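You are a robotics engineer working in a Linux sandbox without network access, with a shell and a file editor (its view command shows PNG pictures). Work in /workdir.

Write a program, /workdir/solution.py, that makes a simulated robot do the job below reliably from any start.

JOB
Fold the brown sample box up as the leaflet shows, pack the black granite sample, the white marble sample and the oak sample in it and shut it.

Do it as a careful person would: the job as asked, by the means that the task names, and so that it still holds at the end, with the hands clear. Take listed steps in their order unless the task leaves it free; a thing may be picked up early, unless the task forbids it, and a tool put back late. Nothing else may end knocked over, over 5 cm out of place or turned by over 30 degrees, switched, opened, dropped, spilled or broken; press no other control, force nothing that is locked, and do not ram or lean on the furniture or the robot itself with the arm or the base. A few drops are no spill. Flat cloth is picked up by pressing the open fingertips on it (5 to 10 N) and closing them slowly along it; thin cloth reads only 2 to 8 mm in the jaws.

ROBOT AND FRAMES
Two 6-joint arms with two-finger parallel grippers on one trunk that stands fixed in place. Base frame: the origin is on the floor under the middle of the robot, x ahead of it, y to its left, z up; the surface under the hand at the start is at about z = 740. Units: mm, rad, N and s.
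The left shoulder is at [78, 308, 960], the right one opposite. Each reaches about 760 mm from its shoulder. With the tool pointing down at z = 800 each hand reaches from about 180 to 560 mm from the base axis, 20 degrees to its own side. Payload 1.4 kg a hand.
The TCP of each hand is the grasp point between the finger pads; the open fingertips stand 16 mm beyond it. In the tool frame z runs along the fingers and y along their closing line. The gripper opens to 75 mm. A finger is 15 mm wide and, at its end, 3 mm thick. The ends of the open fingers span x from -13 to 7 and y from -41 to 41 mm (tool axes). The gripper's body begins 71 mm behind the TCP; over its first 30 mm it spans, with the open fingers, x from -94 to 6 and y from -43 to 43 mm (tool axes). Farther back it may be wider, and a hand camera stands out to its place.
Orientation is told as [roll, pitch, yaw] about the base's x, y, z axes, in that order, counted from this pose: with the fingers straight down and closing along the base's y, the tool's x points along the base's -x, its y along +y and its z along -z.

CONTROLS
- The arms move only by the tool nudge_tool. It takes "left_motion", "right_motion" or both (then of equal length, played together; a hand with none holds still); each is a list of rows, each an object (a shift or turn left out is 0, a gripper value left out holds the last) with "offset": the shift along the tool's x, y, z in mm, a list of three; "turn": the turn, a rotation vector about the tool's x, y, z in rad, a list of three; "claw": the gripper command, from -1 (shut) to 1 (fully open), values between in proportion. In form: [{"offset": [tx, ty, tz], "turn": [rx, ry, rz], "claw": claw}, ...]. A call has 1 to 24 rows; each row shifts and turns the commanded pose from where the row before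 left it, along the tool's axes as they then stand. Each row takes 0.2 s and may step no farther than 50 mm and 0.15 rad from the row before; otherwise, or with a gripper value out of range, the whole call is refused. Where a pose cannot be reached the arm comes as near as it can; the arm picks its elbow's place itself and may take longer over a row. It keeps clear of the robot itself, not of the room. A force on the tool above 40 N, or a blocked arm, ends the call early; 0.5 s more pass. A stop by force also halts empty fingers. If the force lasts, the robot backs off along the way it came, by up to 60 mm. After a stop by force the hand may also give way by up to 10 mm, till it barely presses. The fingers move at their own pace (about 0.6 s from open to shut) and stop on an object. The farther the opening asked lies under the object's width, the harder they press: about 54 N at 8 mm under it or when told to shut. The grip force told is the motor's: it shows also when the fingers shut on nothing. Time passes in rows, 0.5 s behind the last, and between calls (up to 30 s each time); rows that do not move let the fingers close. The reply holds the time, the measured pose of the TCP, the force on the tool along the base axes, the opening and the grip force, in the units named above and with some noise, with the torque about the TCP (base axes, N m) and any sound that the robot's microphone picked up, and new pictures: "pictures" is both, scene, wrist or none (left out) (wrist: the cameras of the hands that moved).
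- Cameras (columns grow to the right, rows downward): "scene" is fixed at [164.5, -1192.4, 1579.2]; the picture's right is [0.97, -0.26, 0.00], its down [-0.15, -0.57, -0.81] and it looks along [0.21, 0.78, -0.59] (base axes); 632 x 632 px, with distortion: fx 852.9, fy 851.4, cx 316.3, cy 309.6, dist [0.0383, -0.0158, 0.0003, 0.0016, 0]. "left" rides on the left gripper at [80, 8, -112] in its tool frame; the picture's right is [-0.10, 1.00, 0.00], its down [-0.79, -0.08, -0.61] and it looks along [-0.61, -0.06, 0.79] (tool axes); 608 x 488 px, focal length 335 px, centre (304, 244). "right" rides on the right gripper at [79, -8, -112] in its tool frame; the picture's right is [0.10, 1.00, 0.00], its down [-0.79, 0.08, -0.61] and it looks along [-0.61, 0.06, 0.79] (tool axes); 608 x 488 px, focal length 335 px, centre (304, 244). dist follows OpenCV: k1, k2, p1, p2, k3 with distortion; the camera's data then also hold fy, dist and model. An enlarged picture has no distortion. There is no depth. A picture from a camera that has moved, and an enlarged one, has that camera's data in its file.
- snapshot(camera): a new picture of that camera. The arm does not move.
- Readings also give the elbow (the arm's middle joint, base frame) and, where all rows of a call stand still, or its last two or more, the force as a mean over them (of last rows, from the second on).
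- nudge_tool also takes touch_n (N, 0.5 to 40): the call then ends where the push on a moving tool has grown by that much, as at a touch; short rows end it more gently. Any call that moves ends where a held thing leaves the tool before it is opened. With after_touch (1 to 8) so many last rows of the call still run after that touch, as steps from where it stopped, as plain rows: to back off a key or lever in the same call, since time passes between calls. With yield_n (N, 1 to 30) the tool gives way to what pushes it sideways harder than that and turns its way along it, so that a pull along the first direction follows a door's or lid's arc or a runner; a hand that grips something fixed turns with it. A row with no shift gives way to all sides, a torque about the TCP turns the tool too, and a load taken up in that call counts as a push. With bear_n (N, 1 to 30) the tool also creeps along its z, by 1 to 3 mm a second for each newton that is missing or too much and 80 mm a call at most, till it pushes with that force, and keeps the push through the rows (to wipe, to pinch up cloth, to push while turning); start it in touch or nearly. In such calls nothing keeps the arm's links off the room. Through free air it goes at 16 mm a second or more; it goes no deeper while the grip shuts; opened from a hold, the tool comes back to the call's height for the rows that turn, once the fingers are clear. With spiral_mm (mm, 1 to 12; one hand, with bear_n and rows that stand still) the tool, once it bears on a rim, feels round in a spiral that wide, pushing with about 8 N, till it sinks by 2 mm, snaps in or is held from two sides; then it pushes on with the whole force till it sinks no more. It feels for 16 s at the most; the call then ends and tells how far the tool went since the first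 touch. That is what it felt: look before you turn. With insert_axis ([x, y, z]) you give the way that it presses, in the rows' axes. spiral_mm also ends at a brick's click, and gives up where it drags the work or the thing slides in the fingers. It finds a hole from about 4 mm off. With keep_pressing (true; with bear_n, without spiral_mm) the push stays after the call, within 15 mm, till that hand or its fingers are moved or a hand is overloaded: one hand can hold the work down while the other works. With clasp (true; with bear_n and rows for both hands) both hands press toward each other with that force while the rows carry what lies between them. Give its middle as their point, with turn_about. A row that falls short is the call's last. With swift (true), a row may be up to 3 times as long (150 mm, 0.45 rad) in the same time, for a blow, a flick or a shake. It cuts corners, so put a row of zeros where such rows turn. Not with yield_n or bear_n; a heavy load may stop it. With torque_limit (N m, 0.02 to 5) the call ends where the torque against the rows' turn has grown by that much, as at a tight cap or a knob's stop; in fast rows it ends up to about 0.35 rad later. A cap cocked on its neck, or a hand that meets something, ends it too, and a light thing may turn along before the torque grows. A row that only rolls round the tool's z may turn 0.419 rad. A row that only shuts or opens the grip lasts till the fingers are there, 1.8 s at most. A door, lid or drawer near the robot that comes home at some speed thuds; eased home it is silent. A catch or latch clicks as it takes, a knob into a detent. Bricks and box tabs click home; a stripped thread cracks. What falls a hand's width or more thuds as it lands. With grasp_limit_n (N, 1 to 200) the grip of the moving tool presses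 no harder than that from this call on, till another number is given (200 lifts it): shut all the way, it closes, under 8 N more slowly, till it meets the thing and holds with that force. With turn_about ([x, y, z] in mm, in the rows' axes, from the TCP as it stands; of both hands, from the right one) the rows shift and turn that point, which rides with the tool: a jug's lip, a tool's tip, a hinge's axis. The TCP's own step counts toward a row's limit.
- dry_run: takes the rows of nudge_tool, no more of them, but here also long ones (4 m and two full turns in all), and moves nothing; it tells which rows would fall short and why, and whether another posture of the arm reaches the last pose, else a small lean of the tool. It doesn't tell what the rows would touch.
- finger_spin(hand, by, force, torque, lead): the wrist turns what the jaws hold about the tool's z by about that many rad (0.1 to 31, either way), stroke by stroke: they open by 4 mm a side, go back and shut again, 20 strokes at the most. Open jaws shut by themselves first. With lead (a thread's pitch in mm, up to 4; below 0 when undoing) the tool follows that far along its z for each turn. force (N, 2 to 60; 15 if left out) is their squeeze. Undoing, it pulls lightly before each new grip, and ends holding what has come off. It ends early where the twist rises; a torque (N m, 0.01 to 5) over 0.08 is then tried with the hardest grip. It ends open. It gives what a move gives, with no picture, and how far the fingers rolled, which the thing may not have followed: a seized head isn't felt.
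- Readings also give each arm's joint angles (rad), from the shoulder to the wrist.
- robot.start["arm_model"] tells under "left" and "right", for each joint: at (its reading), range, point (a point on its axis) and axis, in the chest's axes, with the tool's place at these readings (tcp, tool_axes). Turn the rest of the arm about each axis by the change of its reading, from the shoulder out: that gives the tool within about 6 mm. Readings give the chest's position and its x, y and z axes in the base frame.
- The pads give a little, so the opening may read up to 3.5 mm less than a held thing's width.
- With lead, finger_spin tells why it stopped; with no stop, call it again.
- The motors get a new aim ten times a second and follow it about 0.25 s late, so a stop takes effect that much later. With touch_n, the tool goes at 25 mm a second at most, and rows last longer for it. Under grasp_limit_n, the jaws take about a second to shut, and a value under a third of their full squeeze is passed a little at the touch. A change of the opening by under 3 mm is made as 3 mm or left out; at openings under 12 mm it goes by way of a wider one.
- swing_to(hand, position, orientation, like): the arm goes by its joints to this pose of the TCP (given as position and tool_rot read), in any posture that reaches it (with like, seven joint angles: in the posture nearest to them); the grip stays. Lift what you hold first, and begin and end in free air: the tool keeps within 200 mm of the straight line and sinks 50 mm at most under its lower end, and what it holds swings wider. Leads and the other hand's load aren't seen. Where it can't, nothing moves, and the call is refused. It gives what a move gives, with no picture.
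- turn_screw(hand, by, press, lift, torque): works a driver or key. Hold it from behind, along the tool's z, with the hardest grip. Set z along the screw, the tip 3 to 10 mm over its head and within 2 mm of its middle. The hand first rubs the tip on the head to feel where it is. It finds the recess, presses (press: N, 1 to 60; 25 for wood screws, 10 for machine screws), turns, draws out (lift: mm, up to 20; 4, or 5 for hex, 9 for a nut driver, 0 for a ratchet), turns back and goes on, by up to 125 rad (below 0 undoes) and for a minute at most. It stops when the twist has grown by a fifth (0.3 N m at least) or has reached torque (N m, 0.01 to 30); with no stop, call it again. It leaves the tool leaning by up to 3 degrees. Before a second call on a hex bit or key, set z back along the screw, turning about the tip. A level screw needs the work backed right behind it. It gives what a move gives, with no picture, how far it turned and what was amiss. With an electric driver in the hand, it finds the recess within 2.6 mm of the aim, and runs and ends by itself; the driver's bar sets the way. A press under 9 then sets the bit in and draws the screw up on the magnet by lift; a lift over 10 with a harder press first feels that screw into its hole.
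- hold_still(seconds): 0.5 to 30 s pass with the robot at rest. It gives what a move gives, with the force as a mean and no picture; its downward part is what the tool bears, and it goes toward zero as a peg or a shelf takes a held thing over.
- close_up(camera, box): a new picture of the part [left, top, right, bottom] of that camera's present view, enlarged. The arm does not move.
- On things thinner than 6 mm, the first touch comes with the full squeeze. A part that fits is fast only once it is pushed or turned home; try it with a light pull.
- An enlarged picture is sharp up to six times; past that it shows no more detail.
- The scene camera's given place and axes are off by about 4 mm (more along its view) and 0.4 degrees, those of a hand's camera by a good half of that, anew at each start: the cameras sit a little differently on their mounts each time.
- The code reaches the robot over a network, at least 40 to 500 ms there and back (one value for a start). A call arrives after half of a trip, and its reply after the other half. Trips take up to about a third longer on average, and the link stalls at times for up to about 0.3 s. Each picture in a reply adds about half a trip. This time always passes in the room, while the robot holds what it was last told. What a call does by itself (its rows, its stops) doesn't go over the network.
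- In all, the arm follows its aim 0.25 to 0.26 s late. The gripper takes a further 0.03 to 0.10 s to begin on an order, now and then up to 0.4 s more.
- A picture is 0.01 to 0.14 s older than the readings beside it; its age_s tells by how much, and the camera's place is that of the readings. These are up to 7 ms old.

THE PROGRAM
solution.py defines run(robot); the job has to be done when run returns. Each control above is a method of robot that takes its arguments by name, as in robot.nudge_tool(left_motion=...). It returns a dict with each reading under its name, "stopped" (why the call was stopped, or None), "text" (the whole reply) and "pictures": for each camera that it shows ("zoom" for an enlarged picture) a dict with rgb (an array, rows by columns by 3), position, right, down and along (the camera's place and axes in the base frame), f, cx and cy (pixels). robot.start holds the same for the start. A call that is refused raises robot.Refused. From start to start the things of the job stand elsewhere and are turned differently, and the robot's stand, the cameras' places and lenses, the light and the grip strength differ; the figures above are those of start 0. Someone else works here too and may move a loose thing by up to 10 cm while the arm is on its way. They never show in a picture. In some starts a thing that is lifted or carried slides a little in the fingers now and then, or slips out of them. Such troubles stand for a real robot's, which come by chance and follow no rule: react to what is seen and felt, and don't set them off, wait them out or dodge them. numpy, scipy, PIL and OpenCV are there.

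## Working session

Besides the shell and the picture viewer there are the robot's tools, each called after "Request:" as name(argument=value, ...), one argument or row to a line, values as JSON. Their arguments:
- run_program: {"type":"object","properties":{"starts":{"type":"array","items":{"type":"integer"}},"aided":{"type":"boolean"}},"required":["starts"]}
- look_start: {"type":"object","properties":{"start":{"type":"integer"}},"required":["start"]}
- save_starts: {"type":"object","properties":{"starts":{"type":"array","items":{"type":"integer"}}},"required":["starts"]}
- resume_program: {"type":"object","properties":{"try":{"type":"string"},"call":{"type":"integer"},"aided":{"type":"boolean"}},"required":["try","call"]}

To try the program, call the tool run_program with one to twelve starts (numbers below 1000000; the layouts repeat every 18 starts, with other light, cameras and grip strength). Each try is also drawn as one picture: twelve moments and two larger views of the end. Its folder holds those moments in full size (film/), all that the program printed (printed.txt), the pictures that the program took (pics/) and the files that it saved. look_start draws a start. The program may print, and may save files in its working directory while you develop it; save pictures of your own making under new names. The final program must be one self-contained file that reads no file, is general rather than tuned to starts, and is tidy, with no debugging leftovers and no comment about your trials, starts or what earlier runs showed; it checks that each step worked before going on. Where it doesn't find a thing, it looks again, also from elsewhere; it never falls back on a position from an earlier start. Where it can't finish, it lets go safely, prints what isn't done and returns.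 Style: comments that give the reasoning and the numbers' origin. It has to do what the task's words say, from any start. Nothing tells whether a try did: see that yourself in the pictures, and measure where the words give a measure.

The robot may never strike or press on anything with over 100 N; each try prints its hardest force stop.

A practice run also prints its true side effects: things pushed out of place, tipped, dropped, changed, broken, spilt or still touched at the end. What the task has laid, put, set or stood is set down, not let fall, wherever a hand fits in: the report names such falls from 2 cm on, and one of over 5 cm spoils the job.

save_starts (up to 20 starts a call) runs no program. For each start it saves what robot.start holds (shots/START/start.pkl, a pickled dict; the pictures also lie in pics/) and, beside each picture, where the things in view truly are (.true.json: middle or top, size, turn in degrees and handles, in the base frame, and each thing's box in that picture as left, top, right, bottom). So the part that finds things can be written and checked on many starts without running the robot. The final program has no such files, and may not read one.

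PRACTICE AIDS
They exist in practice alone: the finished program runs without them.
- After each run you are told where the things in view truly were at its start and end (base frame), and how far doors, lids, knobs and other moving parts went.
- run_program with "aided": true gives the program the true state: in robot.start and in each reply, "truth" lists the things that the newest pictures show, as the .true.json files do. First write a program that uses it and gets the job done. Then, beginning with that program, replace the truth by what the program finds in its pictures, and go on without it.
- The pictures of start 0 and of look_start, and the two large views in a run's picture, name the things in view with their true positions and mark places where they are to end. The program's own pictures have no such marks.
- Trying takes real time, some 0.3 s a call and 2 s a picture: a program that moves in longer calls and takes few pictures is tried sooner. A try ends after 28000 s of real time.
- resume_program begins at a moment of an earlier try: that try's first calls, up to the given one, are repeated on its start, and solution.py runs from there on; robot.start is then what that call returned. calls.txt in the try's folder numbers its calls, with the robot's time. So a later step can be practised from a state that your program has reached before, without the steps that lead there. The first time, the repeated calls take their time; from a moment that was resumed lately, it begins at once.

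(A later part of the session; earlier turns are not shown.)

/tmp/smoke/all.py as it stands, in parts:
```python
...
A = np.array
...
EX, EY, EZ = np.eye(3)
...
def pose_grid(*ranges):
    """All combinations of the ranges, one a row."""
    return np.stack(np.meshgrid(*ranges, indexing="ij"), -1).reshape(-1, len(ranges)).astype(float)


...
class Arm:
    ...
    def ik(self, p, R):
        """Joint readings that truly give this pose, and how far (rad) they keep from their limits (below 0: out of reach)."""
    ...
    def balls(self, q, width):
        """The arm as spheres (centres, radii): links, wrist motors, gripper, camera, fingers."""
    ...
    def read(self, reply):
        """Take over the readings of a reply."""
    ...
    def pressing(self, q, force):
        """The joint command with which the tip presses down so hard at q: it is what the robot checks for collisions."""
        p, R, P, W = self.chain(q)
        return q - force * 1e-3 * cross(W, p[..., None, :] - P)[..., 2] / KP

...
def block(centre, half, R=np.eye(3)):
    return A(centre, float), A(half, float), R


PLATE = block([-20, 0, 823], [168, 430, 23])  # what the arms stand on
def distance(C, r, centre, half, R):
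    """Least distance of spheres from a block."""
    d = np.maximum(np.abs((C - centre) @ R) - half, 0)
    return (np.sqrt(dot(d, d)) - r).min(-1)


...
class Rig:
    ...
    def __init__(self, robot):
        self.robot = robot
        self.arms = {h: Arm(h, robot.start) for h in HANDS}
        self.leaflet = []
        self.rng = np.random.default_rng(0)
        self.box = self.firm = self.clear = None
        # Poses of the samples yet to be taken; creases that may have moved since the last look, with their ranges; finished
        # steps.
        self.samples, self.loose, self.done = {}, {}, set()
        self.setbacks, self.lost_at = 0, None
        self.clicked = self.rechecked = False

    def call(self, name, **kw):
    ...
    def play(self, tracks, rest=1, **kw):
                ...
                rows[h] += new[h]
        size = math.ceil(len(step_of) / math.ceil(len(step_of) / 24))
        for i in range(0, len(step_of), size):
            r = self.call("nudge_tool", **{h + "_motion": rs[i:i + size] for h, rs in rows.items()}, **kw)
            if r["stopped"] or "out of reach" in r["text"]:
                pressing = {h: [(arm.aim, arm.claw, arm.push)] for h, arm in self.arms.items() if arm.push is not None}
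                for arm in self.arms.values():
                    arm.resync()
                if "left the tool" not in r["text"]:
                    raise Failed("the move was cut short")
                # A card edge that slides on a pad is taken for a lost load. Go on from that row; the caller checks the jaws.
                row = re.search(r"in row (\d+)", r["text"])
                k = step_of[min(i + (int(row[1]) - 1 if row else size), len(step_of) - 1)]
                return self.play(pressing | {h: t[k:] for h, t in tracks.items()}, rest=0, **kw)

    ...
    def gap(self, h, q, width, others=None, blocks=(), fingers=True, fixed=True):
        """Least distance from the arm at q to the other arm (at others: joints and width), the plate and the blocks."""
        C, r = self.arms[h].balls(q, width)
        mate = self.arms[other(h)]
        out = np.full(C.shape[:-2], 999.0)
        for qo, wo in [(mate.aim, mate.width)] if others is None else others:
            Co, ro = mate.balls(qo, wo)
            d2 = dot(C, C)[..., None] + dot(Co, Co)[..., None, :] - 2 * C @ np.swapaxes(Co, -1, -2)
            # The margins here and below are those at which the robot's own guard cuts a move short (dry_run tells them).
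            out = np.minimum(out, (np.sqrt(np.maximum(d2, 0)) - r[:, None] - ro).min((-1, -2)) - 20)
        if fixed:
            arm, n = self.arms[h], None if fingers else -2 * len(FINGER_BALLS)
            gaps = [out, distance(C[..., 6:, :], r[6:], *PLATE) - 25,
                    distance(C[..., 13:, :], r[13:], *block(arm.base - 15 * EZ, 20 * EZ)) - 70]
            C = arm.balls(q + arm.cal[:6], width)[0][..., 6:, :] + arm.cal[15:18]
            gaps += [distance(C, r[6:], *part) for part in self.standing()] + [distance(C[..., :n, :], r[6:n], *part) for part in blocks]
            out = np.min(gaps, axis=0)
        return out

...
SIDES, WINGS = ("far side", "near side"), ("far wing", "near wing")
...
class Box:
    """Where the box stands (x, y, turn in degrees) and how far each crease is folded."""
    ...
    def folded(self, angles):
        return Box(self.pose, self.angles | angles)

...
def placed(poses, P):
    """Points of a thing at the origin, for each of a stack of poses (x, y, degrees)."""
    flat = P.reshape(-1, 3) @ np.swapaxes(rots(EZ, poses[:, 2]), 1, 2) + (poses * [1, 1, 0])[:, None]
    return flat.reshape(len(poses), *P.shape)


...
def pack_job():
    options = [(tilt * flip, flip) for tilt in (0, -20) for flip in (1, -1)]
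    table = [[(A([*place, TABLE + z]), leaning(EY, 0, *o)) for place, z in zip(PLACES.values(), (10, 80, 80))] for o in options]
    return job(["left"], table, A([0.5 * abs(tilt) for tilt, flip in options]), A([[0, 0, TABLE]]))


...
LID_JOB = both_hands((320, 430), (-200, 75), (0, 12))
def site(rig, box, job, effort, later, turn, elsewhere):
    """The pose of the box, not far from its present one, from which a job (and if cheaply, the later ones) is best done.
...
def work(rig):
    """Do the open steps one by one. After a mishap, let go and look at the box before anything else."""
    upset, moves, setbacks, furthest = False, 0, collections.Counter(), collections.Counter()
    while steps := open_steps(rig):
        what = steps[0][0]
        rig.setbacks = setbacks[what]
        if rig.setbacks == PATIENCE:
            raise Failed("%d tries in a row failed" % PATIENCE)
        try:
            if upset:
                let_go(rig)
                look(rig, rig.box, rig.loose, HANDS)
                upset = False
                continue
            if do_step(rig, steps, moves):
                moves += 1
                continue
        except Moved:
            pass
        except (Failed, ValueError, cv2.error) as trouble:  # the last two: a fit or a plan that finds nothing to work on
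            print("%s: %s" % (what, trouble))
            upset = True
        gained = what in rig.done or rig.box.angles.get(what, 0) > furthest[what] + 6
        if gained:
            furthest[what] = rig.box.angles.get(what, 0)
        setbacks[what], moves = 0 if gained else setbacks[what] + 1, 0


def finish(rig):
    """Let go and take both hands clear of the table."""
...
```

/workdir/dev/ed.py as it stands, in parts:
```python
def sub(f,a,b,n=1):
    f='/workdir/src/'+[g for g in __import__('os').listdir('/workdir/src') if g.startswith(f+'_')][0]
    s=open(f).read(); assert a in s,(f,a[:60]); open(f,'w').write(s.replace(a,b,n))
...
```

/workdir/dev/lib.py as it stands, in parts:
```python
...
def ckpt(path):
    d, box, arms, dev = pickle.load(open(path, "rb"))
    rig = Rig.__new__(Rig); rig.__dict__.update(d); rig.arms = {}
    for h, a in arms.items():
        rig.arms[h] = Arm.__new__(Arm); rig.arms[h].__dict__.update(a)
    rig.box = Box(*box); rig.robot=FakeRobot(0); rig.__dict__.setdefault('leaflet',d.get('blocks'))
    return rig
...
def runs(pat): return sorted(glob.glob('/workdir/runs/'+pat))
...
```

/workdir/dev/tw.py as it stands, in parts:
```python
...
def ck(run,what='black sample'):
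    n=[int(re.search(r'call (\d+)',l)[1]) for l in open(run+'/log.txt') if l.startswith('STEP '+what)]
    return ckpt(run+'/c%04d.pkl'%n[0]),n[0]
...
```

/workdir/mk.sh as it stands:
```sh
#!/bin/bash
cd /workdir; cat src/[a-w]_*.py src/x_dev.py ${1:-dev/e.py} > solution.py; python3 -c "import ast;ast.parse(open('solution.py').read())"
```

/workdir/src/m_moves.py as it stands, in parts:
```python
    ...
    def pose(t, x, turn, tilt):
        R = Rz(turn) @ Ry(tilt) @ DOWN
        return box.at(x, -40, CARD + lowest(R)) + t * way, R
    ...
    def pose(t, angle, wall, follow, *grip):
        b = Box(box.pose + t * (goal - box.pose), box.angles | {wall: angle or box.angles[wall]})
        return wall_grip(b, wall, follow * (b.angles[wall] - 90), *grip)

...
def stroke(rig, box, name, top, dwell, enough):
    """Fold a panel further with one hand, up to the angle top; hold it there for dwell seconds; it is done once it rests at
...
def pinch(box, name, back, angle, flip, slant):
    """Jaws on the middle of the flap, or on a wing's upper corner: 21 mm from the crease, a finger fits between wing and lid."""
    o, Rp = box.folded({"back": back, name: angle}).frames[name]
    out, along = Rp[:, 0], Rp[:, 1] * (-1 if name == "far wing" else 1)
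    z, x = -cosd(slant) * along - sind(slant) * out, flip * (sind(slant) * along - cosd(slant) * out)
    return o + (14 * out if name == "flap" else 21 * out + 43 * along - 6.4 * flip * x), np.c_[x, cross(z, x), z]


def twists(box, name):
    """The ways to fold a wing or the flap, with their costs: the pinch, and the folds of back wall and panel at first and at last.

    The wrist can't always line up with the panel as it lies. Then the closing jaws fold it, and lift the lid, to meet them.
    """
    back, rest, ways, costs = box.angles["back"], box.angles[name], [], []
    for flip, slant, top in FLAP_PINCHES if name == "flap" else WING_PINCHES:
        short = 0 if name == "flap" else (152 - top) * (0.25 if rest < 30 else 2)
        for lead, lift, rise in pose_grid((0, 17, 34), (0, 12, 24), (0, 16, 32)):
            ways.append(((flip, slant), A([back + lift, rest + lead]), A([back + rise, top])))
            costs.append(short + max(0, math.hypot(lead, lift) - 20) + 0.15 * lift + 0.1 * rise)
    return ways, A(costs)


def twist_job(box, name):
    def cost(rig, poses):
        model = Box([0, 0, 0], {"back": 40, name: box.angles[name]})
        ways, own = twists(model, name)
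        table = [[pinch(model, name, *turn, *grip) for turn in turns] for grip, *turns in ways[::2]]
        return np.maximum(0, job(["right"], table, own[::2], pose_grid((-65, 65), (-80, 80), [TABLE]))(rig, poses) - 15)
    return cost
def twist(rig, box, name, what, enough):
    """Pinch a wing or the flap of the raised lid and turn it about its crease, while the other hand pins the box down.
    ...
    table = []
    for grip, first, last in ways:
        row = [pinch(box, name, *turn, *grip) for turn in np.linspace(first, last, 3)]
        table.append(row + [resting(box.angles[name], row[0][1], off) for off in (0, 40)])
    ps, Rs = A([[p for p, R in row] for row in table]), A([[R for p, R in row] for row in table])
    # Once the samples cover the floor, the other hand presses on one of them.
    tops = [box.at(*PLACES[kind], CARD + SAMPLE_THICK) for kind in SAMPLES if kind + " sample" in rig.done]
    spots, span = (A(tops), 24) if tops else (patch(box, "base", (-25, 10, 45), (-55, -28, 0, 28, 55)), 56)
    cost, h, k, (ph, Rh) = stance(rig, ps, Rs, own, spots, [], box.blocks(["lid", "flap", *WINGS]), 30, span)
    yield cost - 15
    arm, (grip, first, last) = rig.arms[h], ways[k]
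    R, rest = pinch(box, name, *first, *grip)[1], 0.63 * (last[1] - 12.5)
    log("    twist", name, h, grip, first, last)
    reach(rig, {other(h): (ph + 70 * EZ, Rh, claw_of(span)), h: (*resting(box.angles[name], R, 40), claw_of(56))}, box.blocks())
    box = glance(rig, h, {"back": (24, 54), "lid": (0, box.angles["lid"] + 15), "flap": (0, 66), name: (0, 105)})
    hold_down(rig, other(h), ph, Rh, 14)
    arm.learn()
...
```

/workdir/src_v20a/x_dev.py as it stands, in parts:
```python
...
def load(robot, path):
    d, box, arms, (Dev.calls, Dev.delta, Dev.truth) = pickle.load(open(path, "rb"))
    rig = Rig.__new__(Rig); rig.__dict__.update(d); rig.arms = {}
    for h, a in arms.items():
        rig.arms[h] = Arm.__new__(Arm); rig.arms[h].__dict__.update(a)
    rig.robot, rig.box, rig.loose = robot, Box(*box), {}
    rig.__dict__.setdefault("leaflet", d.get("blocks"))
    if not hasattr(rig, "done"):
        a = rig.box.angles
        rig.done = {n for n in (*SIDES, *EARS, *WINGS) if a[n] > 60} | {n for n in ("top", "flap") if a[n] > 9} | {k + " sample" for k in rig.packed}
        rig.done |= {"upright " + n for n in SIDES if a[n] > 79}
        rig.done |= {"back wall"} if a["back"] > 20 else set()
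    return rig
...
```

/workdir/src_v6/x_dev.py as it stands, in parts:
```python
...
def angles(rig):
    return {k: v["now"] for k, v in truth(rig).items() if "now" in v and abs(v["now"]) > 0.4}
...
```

```bash
cd /workdir && cat dev/e_guard.py; cat dev/g9.py; ls runs/07[45]*/*.pkl runs/066*/guard.pkl | grep -v '/[cv]0'; cat > dev/gg.py <<'E'
exec(open('/workdir/dev/lib.py').read())
def log(*a): pass
def show(rig,h,q,w):
    arm=rig.arms[h]; C,r=arm.balls(q,w)
    for nm,blk,m,i0 in (('plate',PLATE,25,6),('base',block(arm.base - 15 * EZ, 20 * EZ),70,13)):
        d=A([distance(C[i:i+1],r[i:i+1],*blk)-m for i in range(i0,len(r))]); k=np.argsort(d)[:3]
        print('   ',nm,[(int(i+i0),round(d[i]),C[i+i0].round().tolist(),r[i+i0].item()) for i in k])
_ch=choose
def choose(*a,**k):
    global K; K=_ch(*a,**k); return K
for run,n in (('149',138),('149',163),('149',190),('149',216),('149',241),('161',204),('161',229),('161',254)):
    rig=ckpt('/workdir/runs/085_start%s/c%04d.pkl'%(run,n))
    next(stroke(rig,rig.box,'near side',160,12,79)); c,h,o,q=K
    print(run,n,c,o,np.degrees(q[0])); show(rig,h,rig.arms[h].pressing(q[0],21),75)
E
python3 dev/gg.py
```

```text
def run(robot):
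    rig = Rig(robot); seed = int(abs(robot.start["left_position"][0] * 10) + abs(robot.start["right_position"][1] * 1000)); rng = np.random.default_rng(seed)
    for h in HANDS:
        rig.anchor(h)
    for h in HANDS:
        arm = rig.arms[h]
        rig.travel(h, arm.ik(A([330, 330 * arm.side, 930.0]), DOWN)[0], -1.0, rest=5)
    data = []
    while len(data) < 160:
        h = HANDS[len(data) % 2]; arm = rig.arms[h]
        az = -arm.side * rng.uniform(-30, 60); out = Rz(az) @ EX
        R = Rz(rng.uniform(0, 360)) @ Ry(40 * rng.uniform(0, 1) ** 0.8) @ Rz(rng.uniform(0, 360)) @ DOWN
        z = rng.uniform(742, 880)
        r = np.arange(400, 60, -6.0)
        P = arm.base * [1, 1, 0] + r[:, None] * out + z * EZ
        q, room = arm.ik(P, R + 0 * r[:, None, None])
        claw = float(rng.choice([-1, 1])); w = (claw + 1) * 37.5
        gap = rig.gap(h, q, w, ())
        k = max(0, np.argmax((gap < 75) | (room < 0.02) & (r < 300)) - 1)
        q, room = q[k:k + 22], room[k:k + 22]
        n = np.argmax(np.r_[room, -1] < 0.02)
        if n < 12: continue
        q = q[:n]
        path = np.vstack([arm.cmd, (arm.cmd + q[0]) / 2, q])
        try: t = robot.dry_run(**{h + "_motion": arm.rows(path, claw)})["text"]
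        except robot.Refused as e: t = "refused " + str(e)
        data.append((h, w, path, t))
    pickle.dump(data, open("guard.pkl", "wb"))
    print(len(data), data[0][3][:300])
__name__='x'; exec(open('/workdir/dev/g6.py').read().replace('074*','075*'))
for w0 in (0,75):
    for w1 in (0,75): print('asked',w0,'model',w1,np.percentile([rig.gap(h,q,w1,()) for h,w,q in B if w==w0],[0,5,25,50,75,95,100]))
runs/066_start32/guard.pkl
runs/074_start38/guard.pkl
runs/074_start43/guard.pkl
runs/074_start44/guard.pkl
runs/075_start43/guard.pkl
149 138 6.817690165988466 [-15.   0.   1. -44.] [ 53.8  29.2 124.   26.4  93.7 -25.6]
    plate [(35, 6, [188.0, -82.0, 783.0], 13.0), (36, 12, [194.0, -53.0, 778.0], 14.0), (37, 15, [198.0, -27.0, 791.0], 11.0)]
    base [(31, 128, [224.0, -180.0, 852.0], 18.0), (30, 159, [229.0, -151.0, 850.0], 8.0), (29, 177, [232.0, -126.0, 851.0], 8.0)]
149 163 8.97065168020651 [-15.   0.   1. -44.] [ 53.9  29.2 124.   26.4  93.7 -25.2]
    plate [(35, 5, [188.0, -82.0, 783.0], 13.0), (36, 12, [194.0, -52.0, 778.0], 14.0), (37, 15, [198.0, -26.0, 791.0], 11.0)]
    base [(31, 128, [223.0, -180.0, 852.0], 18.0), (30, 159, [228.0, -151.0, 850.0], 8.0), (29, 177, [231.0, -126.0, 851.0], 8.0)]
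149 190 14.026530122732861 [  0.   5.   1. -44.] [ 54.1  30.7 122.9  30.3  96.3 -24.9]
    plate [(35, 8, [190.0, -83.0, 780.0], 13.0), (36, 15, [196.0, -53.0, 775.0], 14.0), (37, 18, [200.0, -27.0, 787.0], 11.0)]
    base [(31, 129, [225.0, -178.0, 854.0], 18.0), (30, 161, [229.0, -149.0, 851.0], 8.0), (29, 179, [232.0, -124.0, 851.0], 8.0)]
149 216 12.327234310343428 [ 15.   0.   1. -44.] [ 47.8  23.3 134.5  21.5  93.5 -39.8]
    plate [(35, 5, [189.0, -138.0, 788.0], 13.0), (36, 6, [191.0, -108.0, 784.0], 14.0), (37, 7, [191.0, -82.0, 797.0], 11.0)]
    base [(31, 117, [240.0, -230.0, 855.0], 18.0), (30, 140, [240.0, -201.0, 853.0], 8.0), (29, 151, [240.0, -176.0, 855.0], 8.0)]
149 241 10.610688168432054 [  0.   0.   1. -44.] [ 49.7  25.  131.4  23.2  93.1 -37.9]
    plate [(35, 6, [190.0, -123.0, 787.0], 13.0), (36, 7, [191.0, -93.0, 783.0], 14.0), (37, 8, [191.0, -67.0, 796.0], 11.0)]
    base [(31, 124, [241.0, -215.0, 855.0], 18.0), (30, 148, [241.0, -186.0, 853.0], 8.0), (29, 160, [240.0, -161.0, 854.0], 8.0)]
161 204 8.488349586479178 [  0.  -5.  -1. -44.] [ -1.   16.9 148.2  13.3  82.5 102.4]
    plate [(45, 16, [199.0, -332.0, 803.0], 10.0), (44, 20, [204.0, -311.0, 799.0], 11.0), (43, 24, [209.0, -286.0, 785.0], 14.0)]
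    base [(16, 101, [263.0, -303.0, 901.0], 34.0), (17, 108, [260.0, -304.0, 872.0], 30.0), (45, 108, [199.0, -332.0, 803.0], 10.0)]
161 229 9.15984346347961 [ 15.  -5.  -1. -44.] [ -5.2  16.3 149.1  13.3  82.3  98.2]
    plate [(45, 13, [196.0, -346.0, 803.0], 10.0), (44, 17, [201.0, -325.0, 799.0], 11.0), (43, 21, [206.0, -300.0, 786.0], 14.0)]
    base [(16, 98, [260.0, -318.0, 902.0], 34.0), (17, 105, [257.0, -318.0, 872.0], 30.0), (45, 109, [196.0, -346.0, 803.0], 10.0)]
161 254 12.047265608523386 [ 15.   0.  -1. -39.] [ -1.   16.  148.1  15.1  87.5 102.4]
    plate [(45, 15, [198.0, -338.0, 808.0], 10.0), (44, 19, [203.0, -317.0, 803.0], 11.0), (43, 22, [208.0, -293.0, 788.0], 14.0)]
    base [(16, 100, [263.0, -304.0, 905.0], 34.0), (45, 105, [198.0, -338.0, 808.0], 10.0), (21, 106, [215.0, -341.0, 825.0], 13.0)]
```

```bash
cd /workdir && cat > dev/gg2.py <<'E'
exec(open('/workdir/dev/gg.py').read().split('_ch=choose')[0])
_st=stance
def stance(*a,**k):
    global K; K=_st(*a,**k); return K
for run,n,grip,first,offs in (('152',660,(1,30),(37.3,82.4),(0,)),('152',684,(1,20),(50.3,77.3),(34,)),('152',707,(1,20),(50.5,78.6),(28,))):
    rig=ckpt('/workdir/runs/085_start%s/c%04d.pkl'%(run,n)); box=rig.box; name='near wing'
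    R=pinch(box,name,*first,*grip)[1]
    for off in offs:
        p=pinch(box,name,box.angles['back'],box.angles[name],*grip)[0]-off*R[:,2]
        q=rig.arms['right'].ik(p,R)[0]; print(run,n,np.degrees(q),p,R[:,0],R[:,2]); show(rig,'right',q,56)
print(np.degrees(rig.arms['right'].lim).T)
E
python3 dev/gg2.py; cat src/d_box.py
```

```text
152 660 [  6.6 -33.2 148.9  60.5  73.2 -90.4] [ 200.3 -268.4  867.2] [ 0.2 -0.9 -0.3] [ 0.   0.3 -1. ]
    plate [(32, 2, [169.0, -278.0, 870.0], 4.0), (33, 8, [167.0, -278.0, 882.0], 8.0), (34, 22, [164.0, -276.0, 904.0], 13.0)]
    base [(35, 17, [159.0, -291.0, 928.0], 13.0), (36, 19, [155.0, -261.0, 933.0], 14.0), (25, 21, [164.0, -301.0, 957.0], 13.0)]
152 684 [  -2.4  -37.2  143.6   72.3   72.2 -105.2] [ 193.  -284.9  897.6] [ 0.3 -0.9 -0.3] [ 0.   0.3 -1. ]
    plate [(32, 26, [162.0, -297.0, 899.0], 4.0), (33, 34, [160.0, -297.0, 912.0], 8.0), (34, 49, [156.0, -296.0, 933.0], 13.0)]
    base [(36, 3, [145.0, -282.0, 962.0], 14.0), (37, 7, [138.0, -262.0, 982.0], 11.0), (35, 9, [152.0, -312.0, 957.0], 13.0)]
152 707 [  -1.7  -36.2  144.6   70.7   72.  -103.7] [ 193.3 -283.2  891.8] [ 0.3 -0.9 -0.3] [ 0.   0.3 -1. ]
    plate [(32, 21, [162.0, -295.0, 894.0], 4.0), (33, 28, [160.0, -295.0, 906.0], 8.0), (34, 44, [157.0, -294.0, 927.0], 13.0)]
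    base [(36, 4, [146.0, -280.0, 957.0], 14.0), (37, 8, [139.0, -260.0, 977.0], 11.0), (35, 10, [152.0, -309.0, 952.0], 13.0)]
[[-148.   -88.    25.8  -88.     2.  -118. ]
 [ 173.   118.   175.    88.   178.   118. ]]


# ---------------------------------------------------------------- the box
# Box frame: origin on the table under the middle of the base, y toward the front wall, x away from the robot.
CARD = 3.0
# The blank's die line, measured in pictures of it; the near half mirrors the far one.
SHAPES = {  # name: parent, middle of the crease, way out from it, outline; all as they lie in the flat blank
    "base": (None, (0, 0), (0, 1), [(-91.5, -81.5), (91.5, -81.5), (91.5, 81.5), (-91.5, 81.5)]),
    "front": ("base", (0, 81.5), (0, 1), [(-92.5, 81.5), (92.5, 81.5), (92.5, 128.5), (-92.5, 128.5)]),
    "top": ("front", (0, 128.5), (0, 1), [(-88.2, 128.5), (88.2, 128.5), (88.2, 135.5), (-88.2, 135.5)]),
    "inner": ("top", (0, 135.5), (0, 1), [(-88.2, 135.5), (88.2, 135.5), (85.4, 181.3), (-85.4, 181.3)]),
    "back": ("base", (0, -81.5), (0, -1), [(-91, -128.5), (91, -128.5), (91, -81.5), (-91, -81.5)]),
    "lid": ("back", (0, -128.5), (0, -1), [(-86.8, -281.8), (86.8, -281.8), (86.8, -128.5), (-86.8, -128.5)]),
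    "flap": ("lid", (0, -281.8), (0, -1), [(-70, -319.6), (70, -319.6), (81.5, -281.8), (-81.5, -281.8)]),
    "far side": ("base", (91.5, 0), (1, 0), [(91.5, -78.5), (138, -78.5), (138, 78.5), (91.5, 78.5)]),
    "far front ear": ("far side", (115, 78), (0, 1), [(94.6, 78), (136, 78), (136, 119), (126, 138.8), (94.6, 138.8)]),
    "far back ear": ("far side", (115, -78), (0, -1), [(94.6, -131.5), (126, -131.5), (136, -112.5), (136, -78), (94.6, -78)]),
    "far wing": ("lid", (86.5, -205), (1, 0), [(86.5, -275), (125, -259.8), (125, -177.3), (119.3, -165.6), (110.3, -150.5),
                                               (102, -140.5), (93.3, -135.2), (86.5, -135)]),
}
SHAPES |= {name.replace("far", "near"): (parent.replace("far", "near"), (-at[0], at[1]), (-out[0], out[1]),
                                         [(-x, y) for x, y in outline[::-1]])
           for name, (parent, at, out, outline) in SHAPES.items() if "far" in name}


class Panel:
    """A panel's own axes: u out from its crease, v along the crease, w the way it folds (the face inside the box)."""

    def __init__(self, name):
        self.parent, at, out, outline = SHAPES[name]
        self.at = A([*at, CARD / 2])
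        self.axes = np.c_[A([*out, 0.0]), A([-out[1], out[0], 0.0]), EZ]
        self.outline = (A(outline) - at) @ self.axes[:2, :2]
        self.lo, self.hi = self.outline.min(0), self.outline.max(0)
        self.length = self.hi[0]


PANELS = {name: Panel(name) for name in SHAPES}
NAMES = list(PANELS)
SIDES, WINGS = ("far side", "near side"), ("far wing", "near wing")
EARS = ("far back ear", "near back ear", "far front ear", "near front ear")
# The folds that the tabs hold once they are in their slots.
LATCHED = {"front": 89.4, "top": 88, "inner": 91.5, "far side": 89, "near side": 89, "far front ear": 90, "near front ear": 90}


class Box:
    """Where the box stands (x, y, turn in degrees) and how far each crease is folded."""

    def __init__(self, pose, angles=None):
        self.pose = A(pose, float)
        self.angles = {name: 0.0 for name in PANELS} | (angles or {})
        self.o, self.R = A([pose[0], pose[1], TABLE]), Rz(pose[2])
        self.frames = {}
        for name, panel in PANELS.items():
            if panel.parent:
                o, R = self.frames[panel.parent]
                parent = PANELS[panel.parent]
                o, R = o + R @ ((panel.at - parent.at) @ parent.axes), R @ parent.axes.T
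            else:
                o, R = self.o + panel.at, self.R
            self.frames[name] = o, R @ panel.axes @ Ry(-self.angles[name])
        self.origins, self.axes = (A(part) for part in zip(*self.frames.values()))

    def folded(self, angles):
        return Box(self.pose, self.angles | angles)

    def at(self, x, y, z=0.0):
        return self.o + self.R @ [x, y, z]

    def on(self, name, u, v=0.0, w=0.0):
        o, R = self.frames[name]
        return o + R @ [u, v, w]

    def blocks(self, without=()):
        """The panels that stand up from the table."""
        out = []
        for name, panel in PANELS.items():
            if name not in without and self.on(name, panel.length)[2] > TABLE + 8:
                out.append(block(self.on(name, *(panel.lo + panel.hi) / 2), [*(panel.hi - panel.lo) / 2, CARD / 2], self.frames[name][1]))
        return out
```

```bash
cd /workdir && python3 - <<'E'
exec(open('dev/ed.py').read())
sub('m','''    The wrist can't always line up with the panel as it lies. Then the closing jaws fold it, and lift the lid, to meet them.
''','''    The wrist can't always line up with the panel as it lies. Then the closing jaws fold it to meet them; by a panel that is still
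    about flat they can also lift the lid.
''')
sub('m','pose_grid((0, 17, 34), (0, 12, 24), (0, 16, 32))','pose_grid((0, 17, 34), (0, 12, 24) if rest < 25 else [0], (0, 16, 32))')
sub('m','*WINGS]), 30, span)','*WINGS]), 56, span)')
sub('l','''    def cost(rig, poses):
        p = placed(poses, A([[p for p, R in row] for row in table]))
''','''    def cost(rig, poses):
        if len(poses) * len(table) > 20000:  # in parts, to spare memory
            return np.concatenate([cost(rig, part) for part in np.array_split(poses, 2)])
        p = placed(poses, A([[p for p, R in row] for row in table]))
''')
E
cat > dev/tw3.py <<'E'
__name__='x'
exec(open('/workdir/dev/tw.py').read())
import resource
def log(*a): print(*a)
_st=stance
def stance(*a,**k):
    r=_st(*a,**k); global K; K=r; return r
for run in [r for pat in sys.argv[1:] for r in runs(pat)]:
    try: rig,n=ck(run,'far wing' if '085' in run else 'black sample')
    except Exception: continue
    rig.done-={'flap in'}; rig.setbacks=0; rig.shy=0
    box=rig.box.folded({'far wing':0,'near wing':0,'flap':20}|eval(os.environ.get('ANG','{}'))); print(run[-3:],int(run[-3:])%18,box.pose)
    for name in (*WINGS,'flap'):
        for _ in range(3):
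            rig.box=box; t=time.time()
            where=twist_job(box,name) if name!='flap' else (lambda *at: LID_JOB(*at) + pack_job()(*at))
            c=next(twist(rig,box,name,name,0)); w=where(rig,box.pose[None])[0]; s='   %-4s w%3.0f c%3.0f'%(name[:4],w,c)
            if w>10 or c>45:
                later=[twist_job(box,'near wing')]*(name=='far wing')+[LID_JOB,pack_job()]
                box=Box(site(rig,box,where,lambda b:next(twist(rig,b,name,name,0)),later,True,False),box.angles)
                c=next(twist(rig,box,name,name,0)); s+=' -> %s w%.0f c%.0f'%(box.pose.round().astype(int).tolist(),where(rig,box.pose[None])[0],c)
            way=twists(box,name)[0][K[2]]; print(s,K[1][0],*[np.round(x).astype(int).tolist() for x in way],flush=True)
            box=box.folded({name:0.63*(way[2][1]-12.5)})
            if box.angles[name]>85 or name=='flap': break
print('MB',resource.getrusage(resource.RUSAGE_SELF).ru_maxrss//1024)
E
export OMP_NUM_THREADS=1; (timeout 560 python3 dev/tw3.py '085_start15[0124]' > /tmp/a.txt 2>&1) & timeout 560 python3 dev/tw3.py '085_start14[4679]' > /tmp/b.txt 2>&1; wait; cat /tmp/a.txt /tmp/b.txt
```

```text
150 6 [ 377.6 -148.5    2.9]
   far  w 11 c 21 -> [378, -149, 3] w11 c21 r [1, -8] [65, 0] [57, 94]
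   far  w  0 c 36 r [-1, 55] [41, 85] [41, 152]
   near w  1 c 45 -> [388, -129, 5] w0 c14 r [-1, 45] [41, 17] [41, 110]
   near w 41 c 34 -> [378, -109, 0] w1 c10 r [1, 20] [41, 95] [57, 152]
   flap w502 c -6 -> [358, -99, -2] w32 c-4 r [-1, 90] [41, 20] [41, 88]
151 7 [ 325.4 -192.3    8.2]
   far  w 10 c 45 -> [335, -172, 3] w5 c19 r [1, -8] [64, 0] [72, 94]
   far  w  0 c  5 r [-1, 55] [40, 85] [40, 152]
   near w  0 c 16 r [-1, 45] [40, 17] [40, 110]
   near w 38 c 47 -> [335, -132, -2] w1 c10 r [1, 20] [40, 95] [40, 152]
   flap w509 c-10 -> [305, -112, 1] w32 c-10 r [-1, 90] [40, 37] [40, 88]
152 8 [324.7 -66.4   0.6]
   far  w  0 c  3 r [1, -8] [50, 0] [54, 94]
   far  w  0 c 11 r [-1, 55] [38, 85] [38, 152]
   near w 12 c510 -> [285, -96, 23] w0 c6 r [-1, 45] [38, 17] [38, 110]
   near w 52 c 64 -> [325, -66, 3] w0 c-3 r [1, 20] [38, 78] [38, 152]
   flap w 10 c -5 r [-1, 90] [38, 20] [38, 88]
154 10 [ 323.4 -142.8    8.4]
   far  w  5 c 20 r [1, -8] [58, 0] [66, 94]
   far  w  0 c  4 r [-1, 55] [34, 85] [34, 152]
   near w  0 c 38 r [-1, 45] [34, 34] [34, 110]
   near w485 c 74 -> [323, -83, 3] w0 c4 r [1, 30] [34, 95] [50, 152]
   flap w 10 c-11 -> [323, -83, 3] w10 c-11 r [-1, 90] [34, 20] [34, 88]
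MB 287
144 0 [ 377.6 -116.1    8.4]
   far  w 26 c 92 -> [378, -76, -4] w0 c1 r [1, -8] [38, 0] [54, 94]
   far  w  0 c 33 r [-1, 55] [38, 85] [38, 152]
   near w 12 c 24 -> [408, -76, 3] w0 c19 r [-1, 45] [50, 34] [38, 110]
   near w 42 c 35 -> [368, -76, -2] w0 c-15 r [1, 20] [38, 78] [38, 152]
   flap w 19 c -8 -> [368, -76, -2] w19 c-8 r [-1, 90] [38, 20] [38, 88]
146 2 [331.6 -73.8   4.2]
   far  w  0 c  1 r [1, -8] [39, 0] [55, 94]
   far  w  0 c 10 r [-1, 55] [39, 85] [39, 152]
   near w485 c462 -> [352, -4, 12] w0 c13 r [-1, 45] [51, 34] [39, 110]
   near w 14 c -0 -> [342, -4, 9] w0 c-15 r [1, 20] [39, 78] [39, 152]
   flap w  0 c  3 r [-1, 110] [39, 37] [39, 88]
147 3 [324.4 -79.4   2.3]
   far  w  0 c  1 r [1, -8] [39, 0] [55, 94]
   far  w  0 c  9 r [-1, 55] [39, 85] [39, 152]
   near w485 c498 -> [334, 11, 2] w0 c26 r [1, 20] [63, 34] [39, 152]
   flap w  0 c -1 r [-1, 110] [39, 37] [39, 88]
149 5 [334.2 -72.2   1. ]
   far  w  0 c  1 r [1, -8] [39, 0] [55, 94]
   far  w  0 c 10 r [-1, 55] [39, 85] [39, 152]
   near w 12 c261 -> [364, -52, -6] w0 c11 r [1, 20] [63, 34] [39, 152]
   flap w 29 c 20 -> [324, -32, 1] w1 c12 r [-1, 90] [39, 20] [39, 88]
MB 278
```

```bash
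cd /workdir && grep -B7 -A4 "^     532 " runs/085_start158/log.txt | sed 's/  */ /g' | cut -c1-190; grep -B5 -A4 "^     611 " runs/085_start144/log.txt | sed 's/  */ /g' | cut -c1-190;  grep -B5 -A4 "^     342 " runs/085_start147/log.txt | sed 's/  */ /g' | cut -c1-190; grep -c "can't take that pose" runs/0[78]*/log.txt | grep -v ':0'
```

```text
 525 t1043 l(-2,8,6.6) e(0,0,1) w55.4 g0 F17 box(-4,-3,-1)^0
 526 t1045 r(104,-197,119.8) e(0,-3,-1) w56.4 g0 F3 box(-5,-3,-1)^0
 527 t1047 r(99,-189,128.9) e(9,-1,1) w12.2 g1 F-0 fw58 box(-5,-3,-1)^0
 528 t1049 r(90,-191,127.9) e(1,-3,0) w2.0 g23 F0 fw83 box(-4,-3,0)^0
 529 t1052 r(61,-127,160.8) e(-2,-8,-0) w2.7 g25 F2 back62 lid8 flap17 fw146 box(-4,-3,0)^0
 530 t1065 hold_ l(-1,7,6.3) e(1,-0,1) w55.8 g0 F17 flap14 box(-3,-4,0)^0
 531 t1068 r(89,-180,135.0) e(2,0,2) w2.0 g23 F-1 lid5 flap20 fw92 box(-3,-4,0)^0
 532 t1070 r(89,-180,135.0) e(1,21,-34) w40.1 g0 F0 lid4 fw87 box(-3,-4,0)^0 ! right hand out of reach, approached as far as the arm can: row 1 (row 1: the arm can't take that pose from thi
 FAILED Failed('the move was cut short') ['do_step', 'twist', 'play']
 533 t1071 swing box(-3,-4,0)^0
 534 t1072 swing box(-3,-4,0)^0
 535 t1073 l(-2,7,5.8) e(0,-0,0) w55.8 g0 F5 box(-3,-4,0)^0
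 606 t1312 l(-92,33,74.4) e(1,3,-2) w39.6 g0 F-1 box(2,6,0)^0
 glance l [-0.2 -2.6 0.1] 0.86
 608 t1315 l(-92,33,22.5) e(0,3,1) w39.6 g0 F3 box(2,9,0)^0
 609 t1320 l(-90,31,21.6) e(2,1,0) w2.6 g21 F2 box(1,9,0)^0
 610 t1323 l(-91,31,22.1) e(3,-4,1) w2.6 g21 F-1 box(-0,12,2)^0
 611 t1325 l(-91,31,22.1) e(3,-4,1) w39.6 g0 F1 box(-0,12,2)^0 ! left hand out of reach, approached as far as the arm can: row 1 (row 1: the arm can't take that pose from this
 FAILED Failed('the move was cut short') ['do_step', 'carry', 'play']
 612 t1326 swing box(-0,12,2)^0
 613 t1328 swing box(-0,12,2)^0
 614 t1329 l(-93,33,22.4) e(-1,2,0) w39.6 g0 F0 box(-0,12,2)^0
 337 t584 r(102,-29,73.4) e(-2,1,-2) w39.7 g0 F-0 
 glance r [-1.4 0.6 -0. ] 0.98
 339 t585 r(94,-35,21.6) e(-1,-5,0) w39.7 g0 F2 
 340 t590 r(95,-33,19.1) e(0,-3,-2) w2.6 g14 F3 fs80
 341 t594 r(60,4,19.0) e(-3,-3,-2) w2.6 g15 F-0 fs92 box(-37,12,14)^0
 342 t595 r(60,3,19.3) e(-3,-4,-2) w39.7 g0 F0 fs83 box(-37,12,14)^0 ! right hand out of reach, approached as far as the arm can: row 1 (row 1: the arm can't take that pose from thi
 FAILED Failed('the move was cut short') ['do_step', 'carry', 'play']
 343 t596 swing box(-37,12,14)^0
 344 t597 swing box(-37,12,14)^0
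 345 t598 r(60,3,19.2) e(0,0,0) w39.7 g0 F-1 box(-37,12,14)^0
runs/076_start57/log.txt:2
runs/079_start94/log.txt:1
runs/080_start108/log.txt:2
runs/085_start144/log.txt:1
runs/085_start147/log.txt:1
runs/085_start158/log.txt:1
```

```bash
cd /workdir && grep -ho "row [0-9]*: the arm[a-z' ]*" runs/0[678]*/log.txt | sed 's/row [0-9]*: //' | sort | uniq -c; python3 - <<'E'
exec(open('dev/ed.py').read())
sub('c','''        self.setbacks, self.lost_at = 0, None
''','''        self.setbacks, self.lost_at = 0, None
        self.shy = 0  # more room kept to the robot's body during a step in which its guard has cut a move short
''')
sub('c','''                if "left the tool" not in r["text"]:
''','''                if "left the tool" not in r["text"]:
                    self.shy += 6 * ("robot's body" in r["text"])
''')
sub('c','''*PLATE) - 25,
                    distance(C[..., 13:, :], r[13:], *block(arm.base - 15 * EZ, 20 * EZ)) - 70]''','''*PLATE) - 25 - self.shy,
                    distance(C[..., 13:, :], r[13:], *block(arm.base - 15 * EZ, 20 * EZ)) - 70 - self.shy]''')
sub('w','''        setbacks[what], moves = 0 if gained else setbacks[what] + 1, 0
''','''        setbacks[what], moves = 0 if gained else setbacks[what] + 1, 0
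        if what in rig.done:
            rig.shy = 0
''')
sub('x','''    rig.__dict__.setdefault("leaflet", d.get("blocks"))
''','''    rig.__dict__.setdefault("leaflet", d.get("blocks")); rig.__dict__.setdefault("shy", 0)
''')
E
sed -i "s/rig.__dict__.setdefault('leaflet',d.get('blocks'))/rig.__dict__.setdefault('leaflet',d.get('blocks')); rig.__dict__.setdefault('shy',0)/" dev/lib.py
for s in 151 152 154 146 147; do grep "^STEP \(far\|near\) wing" runs/085_start$s/log.txt | head -5 | tr '\n' ';'; echo; done; grep -B12 -A3 "slipped out" runs/085_start161/log.txt | sed 's/  */ /g' | cut -c1-150
```

```text
      6 the arm can't take that pose from thi
      2 the arm can't take that pose from this
     45 the arm would meet the other arm
    476 the arm would meet the robot's body
STEP far wing call 503 t1073 ;STEP far wing call 523 t1118 ;STEP far wing call 546 t1169 ;STEP near wing call 574 t1238 ;STEP near wing call 589 t1279 ;
STEP far wing call 560 t1048 ;STEP far wing call 589 t1106 ;STEP near wing call 611 t1163 ;STEP near wing call 626 t1199 ;STEP near wing call 648 t1246 ;
STEP far wing call 451 t838 ;STEP far wing call 471 t874 ;STEP near wing call 491 t932 ;STEP near wing call 511 t972 ;STEP near wing call 535 t1018 ;
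STEP far wing call 406 t826 ;STEP far wing call 426 t874 ;STEP near wing call 447 t933 ;
STEP far wing call 442 t771 ;STEP far wing call 465 t816 ;STEP near wing call 486 t868 ;
 637 t1192 r(-97,-100,230.1) e(-1,3,-3) w75.0 g0 F-4 
 look 638 rr [0.97, 0.97] [382.3 48.9 3.7] back38 lid4 flap50 | err [ 0.4 -1.4 -0.4] cpu0.9
STEP black sample call 638 t1192 
 choose left 47 (1, -30, -30, 1, 1)
 640 t1196 l(262,133,88.6) e(1,1,-3) w74.7 g0 F-1 
 sample black [634.5 200. 67. ] ([634.0, 201.0, 762.0], 70.0)
 642 t1198 l(260,133,43.8) e(-1,-2,-0) w74.7 g0 F4 
 643 t1200 l(261,133,11.7) e(0,-2,6) w74.7 g0 F4 
 644 t1201 l(259,133,14.3) e(-2,-1,-1) w74.7 g0 F-4 
 645 t1203 l(260,133,16.5) e(-1,-1,1) w60.5 g56 F0 
 646 t1206 l(262,133,85.6) e(1,-2,1) w0.0 g44 F0 SLIP
 647 t1206 l(258,135,78.9) e(-3,0,-6) w0.0 g44 F-2 
 FAILED Failed('it has slipped out of the jaws') ['do_step', 'pack', 'set_down', 'holding']
 648 t1207 swing 
 649 t1208 swing 
 653 t1211 r(-77,-3,175.4) e(-5,-1,-1) w75.0 g0 F-2 
```

```bash
cd /workdir; ./mk.sh
```

```text
(no output)
```

Request:
run_program(
  starts=[162,168,169,170,172,164,165,187,188,190,166,171],
  aided=true,
)

```text
start 162: the program ran to its end; ended at 1919 s after 925 calls; force stops 0; side effects: none; picture: runs/086_start162/film.png
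truly, at the start (base frame, mm): brown sample box middle [433.0, -248.0, 741.0], turned 149.0 degrees; black granite sample middle [403.0, 73.0, 762.0], turned -69.0 degrees; brown sample box inside top [432.0, -249.0, 743.0], turned 149.0 degrees; white marble sample middle [484.0, 100.0, 762.0], turned -76.0 degrees; oak sample middle [564.0, 126.0, 762.0], turned -70.0 degrees; brown sample box right side middle [334.0, -189.0, 741.0], turned to 0.0 degrees (shut 90.0, open 0.0); brown sample box right back ear middle [281.0, -279.0, 741.0], turned to 0.0 degrees (shut 90.0, open 0.0); brown sample box back wall middle [379.0, -338.0, 741.0], turned to -0.0 degrees (shut 90.0, open 0.0); brown sample box right front ear middle [389.0, -97.0, 741.0], turned to -0.0 degrees (shut 90.0, open 0.0); brown sample box front wall middle [487.0, -157.0, 741.0], turned to -0.0 degrees (shut 90.0, open 0.0); brown sample box wall top middle [501.0, -134.0, 741.0], turned to -0.0 degrees (shut 90.0, open 0.0); green plug middle [552.0, 470.0, 758.0], turned -175.0 degrees; brown sample box left side middle [532.0, -307.0, 741.0], turned to 0.0 degrees (shut 90.0, open 0.0); brown sample box right lid wing middle [236.0, -373.0, 741.0], turned to 0.0 degrees (shut 90.0, open 0.0); brown sample box inner wall middle [514.0, -111.0, 741.0], turned to -0.0 degrees (shut 90.0, open 0.0); brown sample box lid middle [328.0, -424.0, 741.0], turned to -0.0 degrees (shut 90.0, open 0.0)
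truly, at the end (base frame, mm): brown sample box back wall middle [349.0, -159.0, 765.0], turned to 87.4 degrees (shut 90.0, open 0.0); brown sample box lid middle [352.0, -84.0, 786.0], turned to 94.4 degrees (shut 90.0, open 0.0); brown sample box right lid wing middle [265.0, -77.0, 768.0], turned to 89.3 degrees (shut 90.0, open 0.0); brown sample box right side middle [261.0, -72.0, 765.0], turned to 89.6 degrees (shut 90.0, open 0.0); brown sample box left side middle [444.0, -81.0, 765.0], turned to 89.5 degrees (shut 90.0, open 0.0); sample board middle [494.0, 99.0, 746.0], turned -68.0 degrees; brown sample box wall top middle [357.0, 2.0, 789.0], turned to 86.1 degrees (shut 90.0, open 0.0); brown sample box front wall middle [357.0, 5.0, 765.0], turned to 89.4 degrees (shut 90.0, open 0.0); brown sample box lid flap middle [356.0, -7.0, 764.0], turned to 85.2 degrees (shut 90.0, open 0.0); brown sample box inner wall middle [356.0, -2.0, 766.0], turned to 93.0 degrees (shut 90.0, open 0.0)
truly, parts that move: brown sample box right side turns from 90 (shut) to 0 (open) degrees: 0 at the start, 0 to 137.2 on the way, 89.6 at the end; brown sample box right back ear turns from 90 (shut) to 0 (open) degrees: 0 at the start, -4.2 to 159.3 on the way, 89.4 at the end; brown sample box back wall turns from 90 (shut) to 0 (open) degrees: -0 at the start, -1.1 to 90.5 on the way, 87.4 at the end; brown sample box right front ear turns from 90 (shut) to 0 (open) degrees: -0 at the start, -4.2 to 163.5 on the way, 89.6 at the end; brown sample box front wall turns from 90 (shut) to 0 (open) degrees: -0 at the start, -0.1 to 91 on the way, 89.4 at the end; brown sample box wall top turns from 90 (shut) to 0 (open) degrees: -0 at the start, -0 to 87.9 on the way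, 86.1 at the end; brown sample box left side turns from 90 (shut) to 0 (open) degrees: 0 at the start, 0 to 139 on the way, 89.5 at the end; brown sample box right lid wing turns from 90 (shut) to 0 (open) degrees: 0 at the start, 0 to 150.3 on the way, 89.3 at the end
front wall: the jaws don't shut on the double wall
front wall: the jaws don't shut on the double wall
front wall: the jaws don't shut on the double wall
near wing: no free way for the right arm
near wing: no free way for the right arm
DONE

start 168: the program ran to its end; ended at 1471 s after 770 calls; force stops 0; side effects: none; picture: runs/086_start168/film.png
truly, at the start (base frame, mm): brown sample box middle [440.0, -180.0, 741.0], turned 147.0 degrees; black granite sample middle [470.0, 187.0, 762.0], turned 142.0 degrees; brown sample box inside top [439.0, -181.0, 743.0], turned 147.0 degrees; white marble sample middle [415.0, 123.0, 762.0], turned 135.0 degrees; oak sample middle [360.0, 58.0, 762.0], turned 141.0 degrees; sample board middle [415.0, 123.0, 746.0], turned 139.0 degrees; brown sample box right back ear middle [287.0, -205.0, 741.0], turned to 0.0 degrees (shut 90.0, open 0.0); brown sample box right side middle [344.0, -117.0, 741.0], turned to 0.0 degrees (shut 90.0, open 0.0); brown sample box back wall middle [382.0, -268.0, 741.0], turned to -0.0 degrees (shut 90.0, open 0.0); brown sample box right lid wing middle [238.0, -297.0, 741.0], turned to 0.0 degrees (shut 90.0, open 0.0); brown sample box right front ear middle [402.0, -27.0, 741.0], turned to -0.0 degrees (shut 90.0, open 0.0); brown sample box lid middle [328.0, -352.0, 741.0], turned to -0.0 degrees (shut 90.0, open 0.0); brown sample box front wall middle [498.0, -92.0, 741.0], turned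 to -0.0 degrees (shut 90.0, open 0.0); brown sample box left back ear middle [479.0, -330.0, 741.0], turned to 0.0 degrees (shut 90.0, open 0.0); brown sample box left side middle [536.0, -243.0, 741.0], turned to 0.0 degrees (shut 90.0, open 0.0); brown sample box wall top middle [512.0, -69.0, 741.0], turned to -0.0 degrees (shut 90.0, open 0.0)
truly, at the end (base frame, mm): brown sample box middle [366.0, -84.0, 741.0], turned 177.0 degrees; brown sample box inside top [366.0, -86.0, 743.0], turned 177.0 degrees; brown sample box right back ear middle [296.0, -159.0, 765.0], turned to 89.4 degrees (shut 90.0, open 0.0); brown sample box back wall middle [361.0, -167.0, 765.0], turned to 87.3 degrees (shut 90.0, open 0.0); brown sample box lid middle [365.0, -91.0, 787.0], turned to 93.6 degrees (shut 90.0, open 0.0); brown sample box right lid wing middle [278.0, -84.0, 769.0], turned to 87.9 degrees (shut 90.0, open 0.0); brown sample box right side middle [274.0, -79.0, 765.0], turned to 89.4 degrees (shut 90.0, open 0.0); sample board middle [404.0, 129.0, 746.0], turned 134.0 degrees; brown sample box left lid wing middle [453.0, -93.0, 769.0], turned to 88.4 degrees (shut 90.0, open 0.0); brown sample box left side middle [457.0, -89.0, 765.0], turned to 89.4 degrees (shut 90.0, open 0.0); green plug middle [605.0, 433.0, 758.0], turned -180.0 degrees; brown sample box wall top middle [370.0, -6.0, 789.0], turned to 88.6 degrees (shut 90.0, open 0.0); brown sample box lid flap middle [369.0, -14.0, 767.0], turned to 86.0 degrees (shut 90.0, open 0.0); brown sample box inner wall middle [370.0, -10.0, 766.0], turned to 90.5 degrees (shut 90.0, open 0.0); brown sample box front wall middle [370.0, -3.0, 765.0], turned to 89.4 degrees (shut 90.0, open 0.0); blue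 plug middle [647.0, 468.0, 758.0], turned 172.0 degrees
truly, parts that move: brown sample box right back ear turns from 90 (shut) to 0 (open) degrees: 0 at the start, -0.7 to 157.4 on the way, 89.4 at the end; brown sample box right side turns from 90 (shut) to 0 (open) degrees: 0 at the start, 0 to 134.5 on the way, 89.4 at the end; brown sample box back wall turns from 90 (shut) to 0 (open) degrees: -0 at the start, -1 to 90.5 on the way, 87.3 at the end; brown sample box right lid wing turns from 90 (shut) to 0 (open) degrees: 0 at the start, 0 to 148.5 on the way, 87.9 at the end; brown sample box right front ear turns from 90 (shut) to 0 (open) degrees: -0 at the start, -0.7 to 158.5 on the way, 89.6 at the end; brown sample box lid turns from 90 (shut) to 0 (open) degrees: -0 at the start, -0.3 to 93.6 on the way, 93.6 at the end; brown sample box front wall turns from 90 (shut) to 0 (open) degrees: -0 at the start, -0.1 to 90.7 on the way, 89.4 at the end; brown sample box left back ear turns from 90 (shut) to 0 (open) degrees: 0 at the start, -3.8 to 153.9 on the way, 89.4 at the end
DONE

start 169: the program ran to its end; ended at 1675 s after 764 calls; force stops 0; side effects: none; picture: runs/086_start169/film.png
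truly, at the start (base frame, mm): brown sample box middle [280.0, -180.0, 741.0], turned 137.0 degrees; black granite sample middle [450.0, 18.0, 762.0], turned 61.0 degrees; brown sample box inside top [279.0, -181.0, 743.0], turned 137.0 degrees; white marble sample middle [378.0, 63.0, 762.0], turned 54.0 degrees; oak sample middle [305.0, 108.0, 762.0], turned 60.0 degrees; brown sample box left side middle [365.0, -258.0, 741.0], turned to -0.0 degrees (shut 90.0, open 0.0); brown sample box left back ear middle [294.0, -335.0, 741.0], turned to 0.0 degrees (shut 90.0, open 0.0); brown sample box left front ear middle [438.0, -179.0, 741.0], turned to -0.0 degrees (shut 90.0, open 0.0); brown sample box right front ear middle [268.0, -23.0, 741.0], turned to -0.0 degrees (shut 90.0, open 0.0); sample board middle [378.0, 63.0, 746.0], turned 58.0 degrees; brown sample box back wall middle [209.0, -258.0, 741.0], turned to -0.0 degrees (shut 90.0, open 0.0); brown sample box left lid wing middle [217.0, -405.0, 741.0], turned to 0.0 degrees (shut 90.0, open 0.0); brown sample box front wall middle [352.0, -103.0, 741.0], turned to -0.0 degrees (shut 90.0, open 0.0); brown sample box wall top middle [370.0, -83.0, 741.0], turned to -0.0 degrees (shut 90.0, open 0.0); brown sample box inner wall middle [388.0, -63.0, 741.0], turned to -0.0 degrees (shut 90.0, open 0.0); brown sample box right side middle [195.0, -102.0, 741.0], turned to 0.0 degrees (shut 90.0, open 0.0)
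truly, at the end (base frame, mm): brown sample box back wall middle [303.0, -193.0, 765.0], turned to 87.3 degrees (shut 90.0, open 0.0); brown sample box lid middle [293.0, -118.0, 788.0], turned to 92.9 degrees (shut 90.0, open 0.0); brown sample box left lid wing middle [379.0, -103.0, 770.0], turned to 87.6 degrees (shut 90.0, open 0.0); brown sample box left side middle [383.0, -99.0, 765.0], turned to 89.2 degrees (shut 90.0, open 0.0); brown sample box lid flap middle [282.0, -42.0, 769.0], turned to 86.7 degrees (shut 90.0, open 0.0); brown sample box wall top middle [281.0, -33.0, 789.0], turned to 89.6 degrees (shut 90.0, open 0.0); brown sample box front wall middle [281.0, -30.0, 765.0], turned to 89.4 degrees (shut 90.0, open 0.0); sample board middle [378.0, 63.0, 746.0], turned 58.0 degrees; box leaflet middle [667.0, -183.0, 873.0], turned -111.0 degrees; green lead middle [676.0, 387.0, 755.0]
truly, parts that move: brown sample box left side turns from 90 (shut) to 0 (open) degrees: -0 at the start, -0 to 134.7 on the way, 89.2 at the end; brown sample box left back ear turns from 90 (shut) to 0 (open) degrees: 0 at the start, -0.7 to 158.5 on the way, 89.4 at the end; brown sample box left front ear turns from 90 (shut) to 0 (open) degrees: -0 at the start, -0.7 to 157 on the way, 89.6 at the end; brown sample box right front ear turns from 90 (shut) to 0 (open) degrees: -0 at the start, -8.2 to 157.8 on the way, 89.6 at the end; brown sample box back wall turns from 90 (shut) to 0 (open) degrees: -0 at the start, -0.8 to 90.6 on the way, 87.3 at the end; brown sample box left lid wing turns from 90 (shut) to 0 (open) degrees: 0 at the start, 0 to 146.9 on the way, 87.6 at the end; brown sample box front wall turns from 90 (shut) to 0 (open) degrees: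 -0 at the start, -0.1 to 92.1 on the way, 89.4 at the end; brown sample box wall top turns from 90 (shut) to 0 (open) degrees: -0 at the start, -0 to 97.5 on the way, 89.6 at the end
near wing: the move was cut short
DONE

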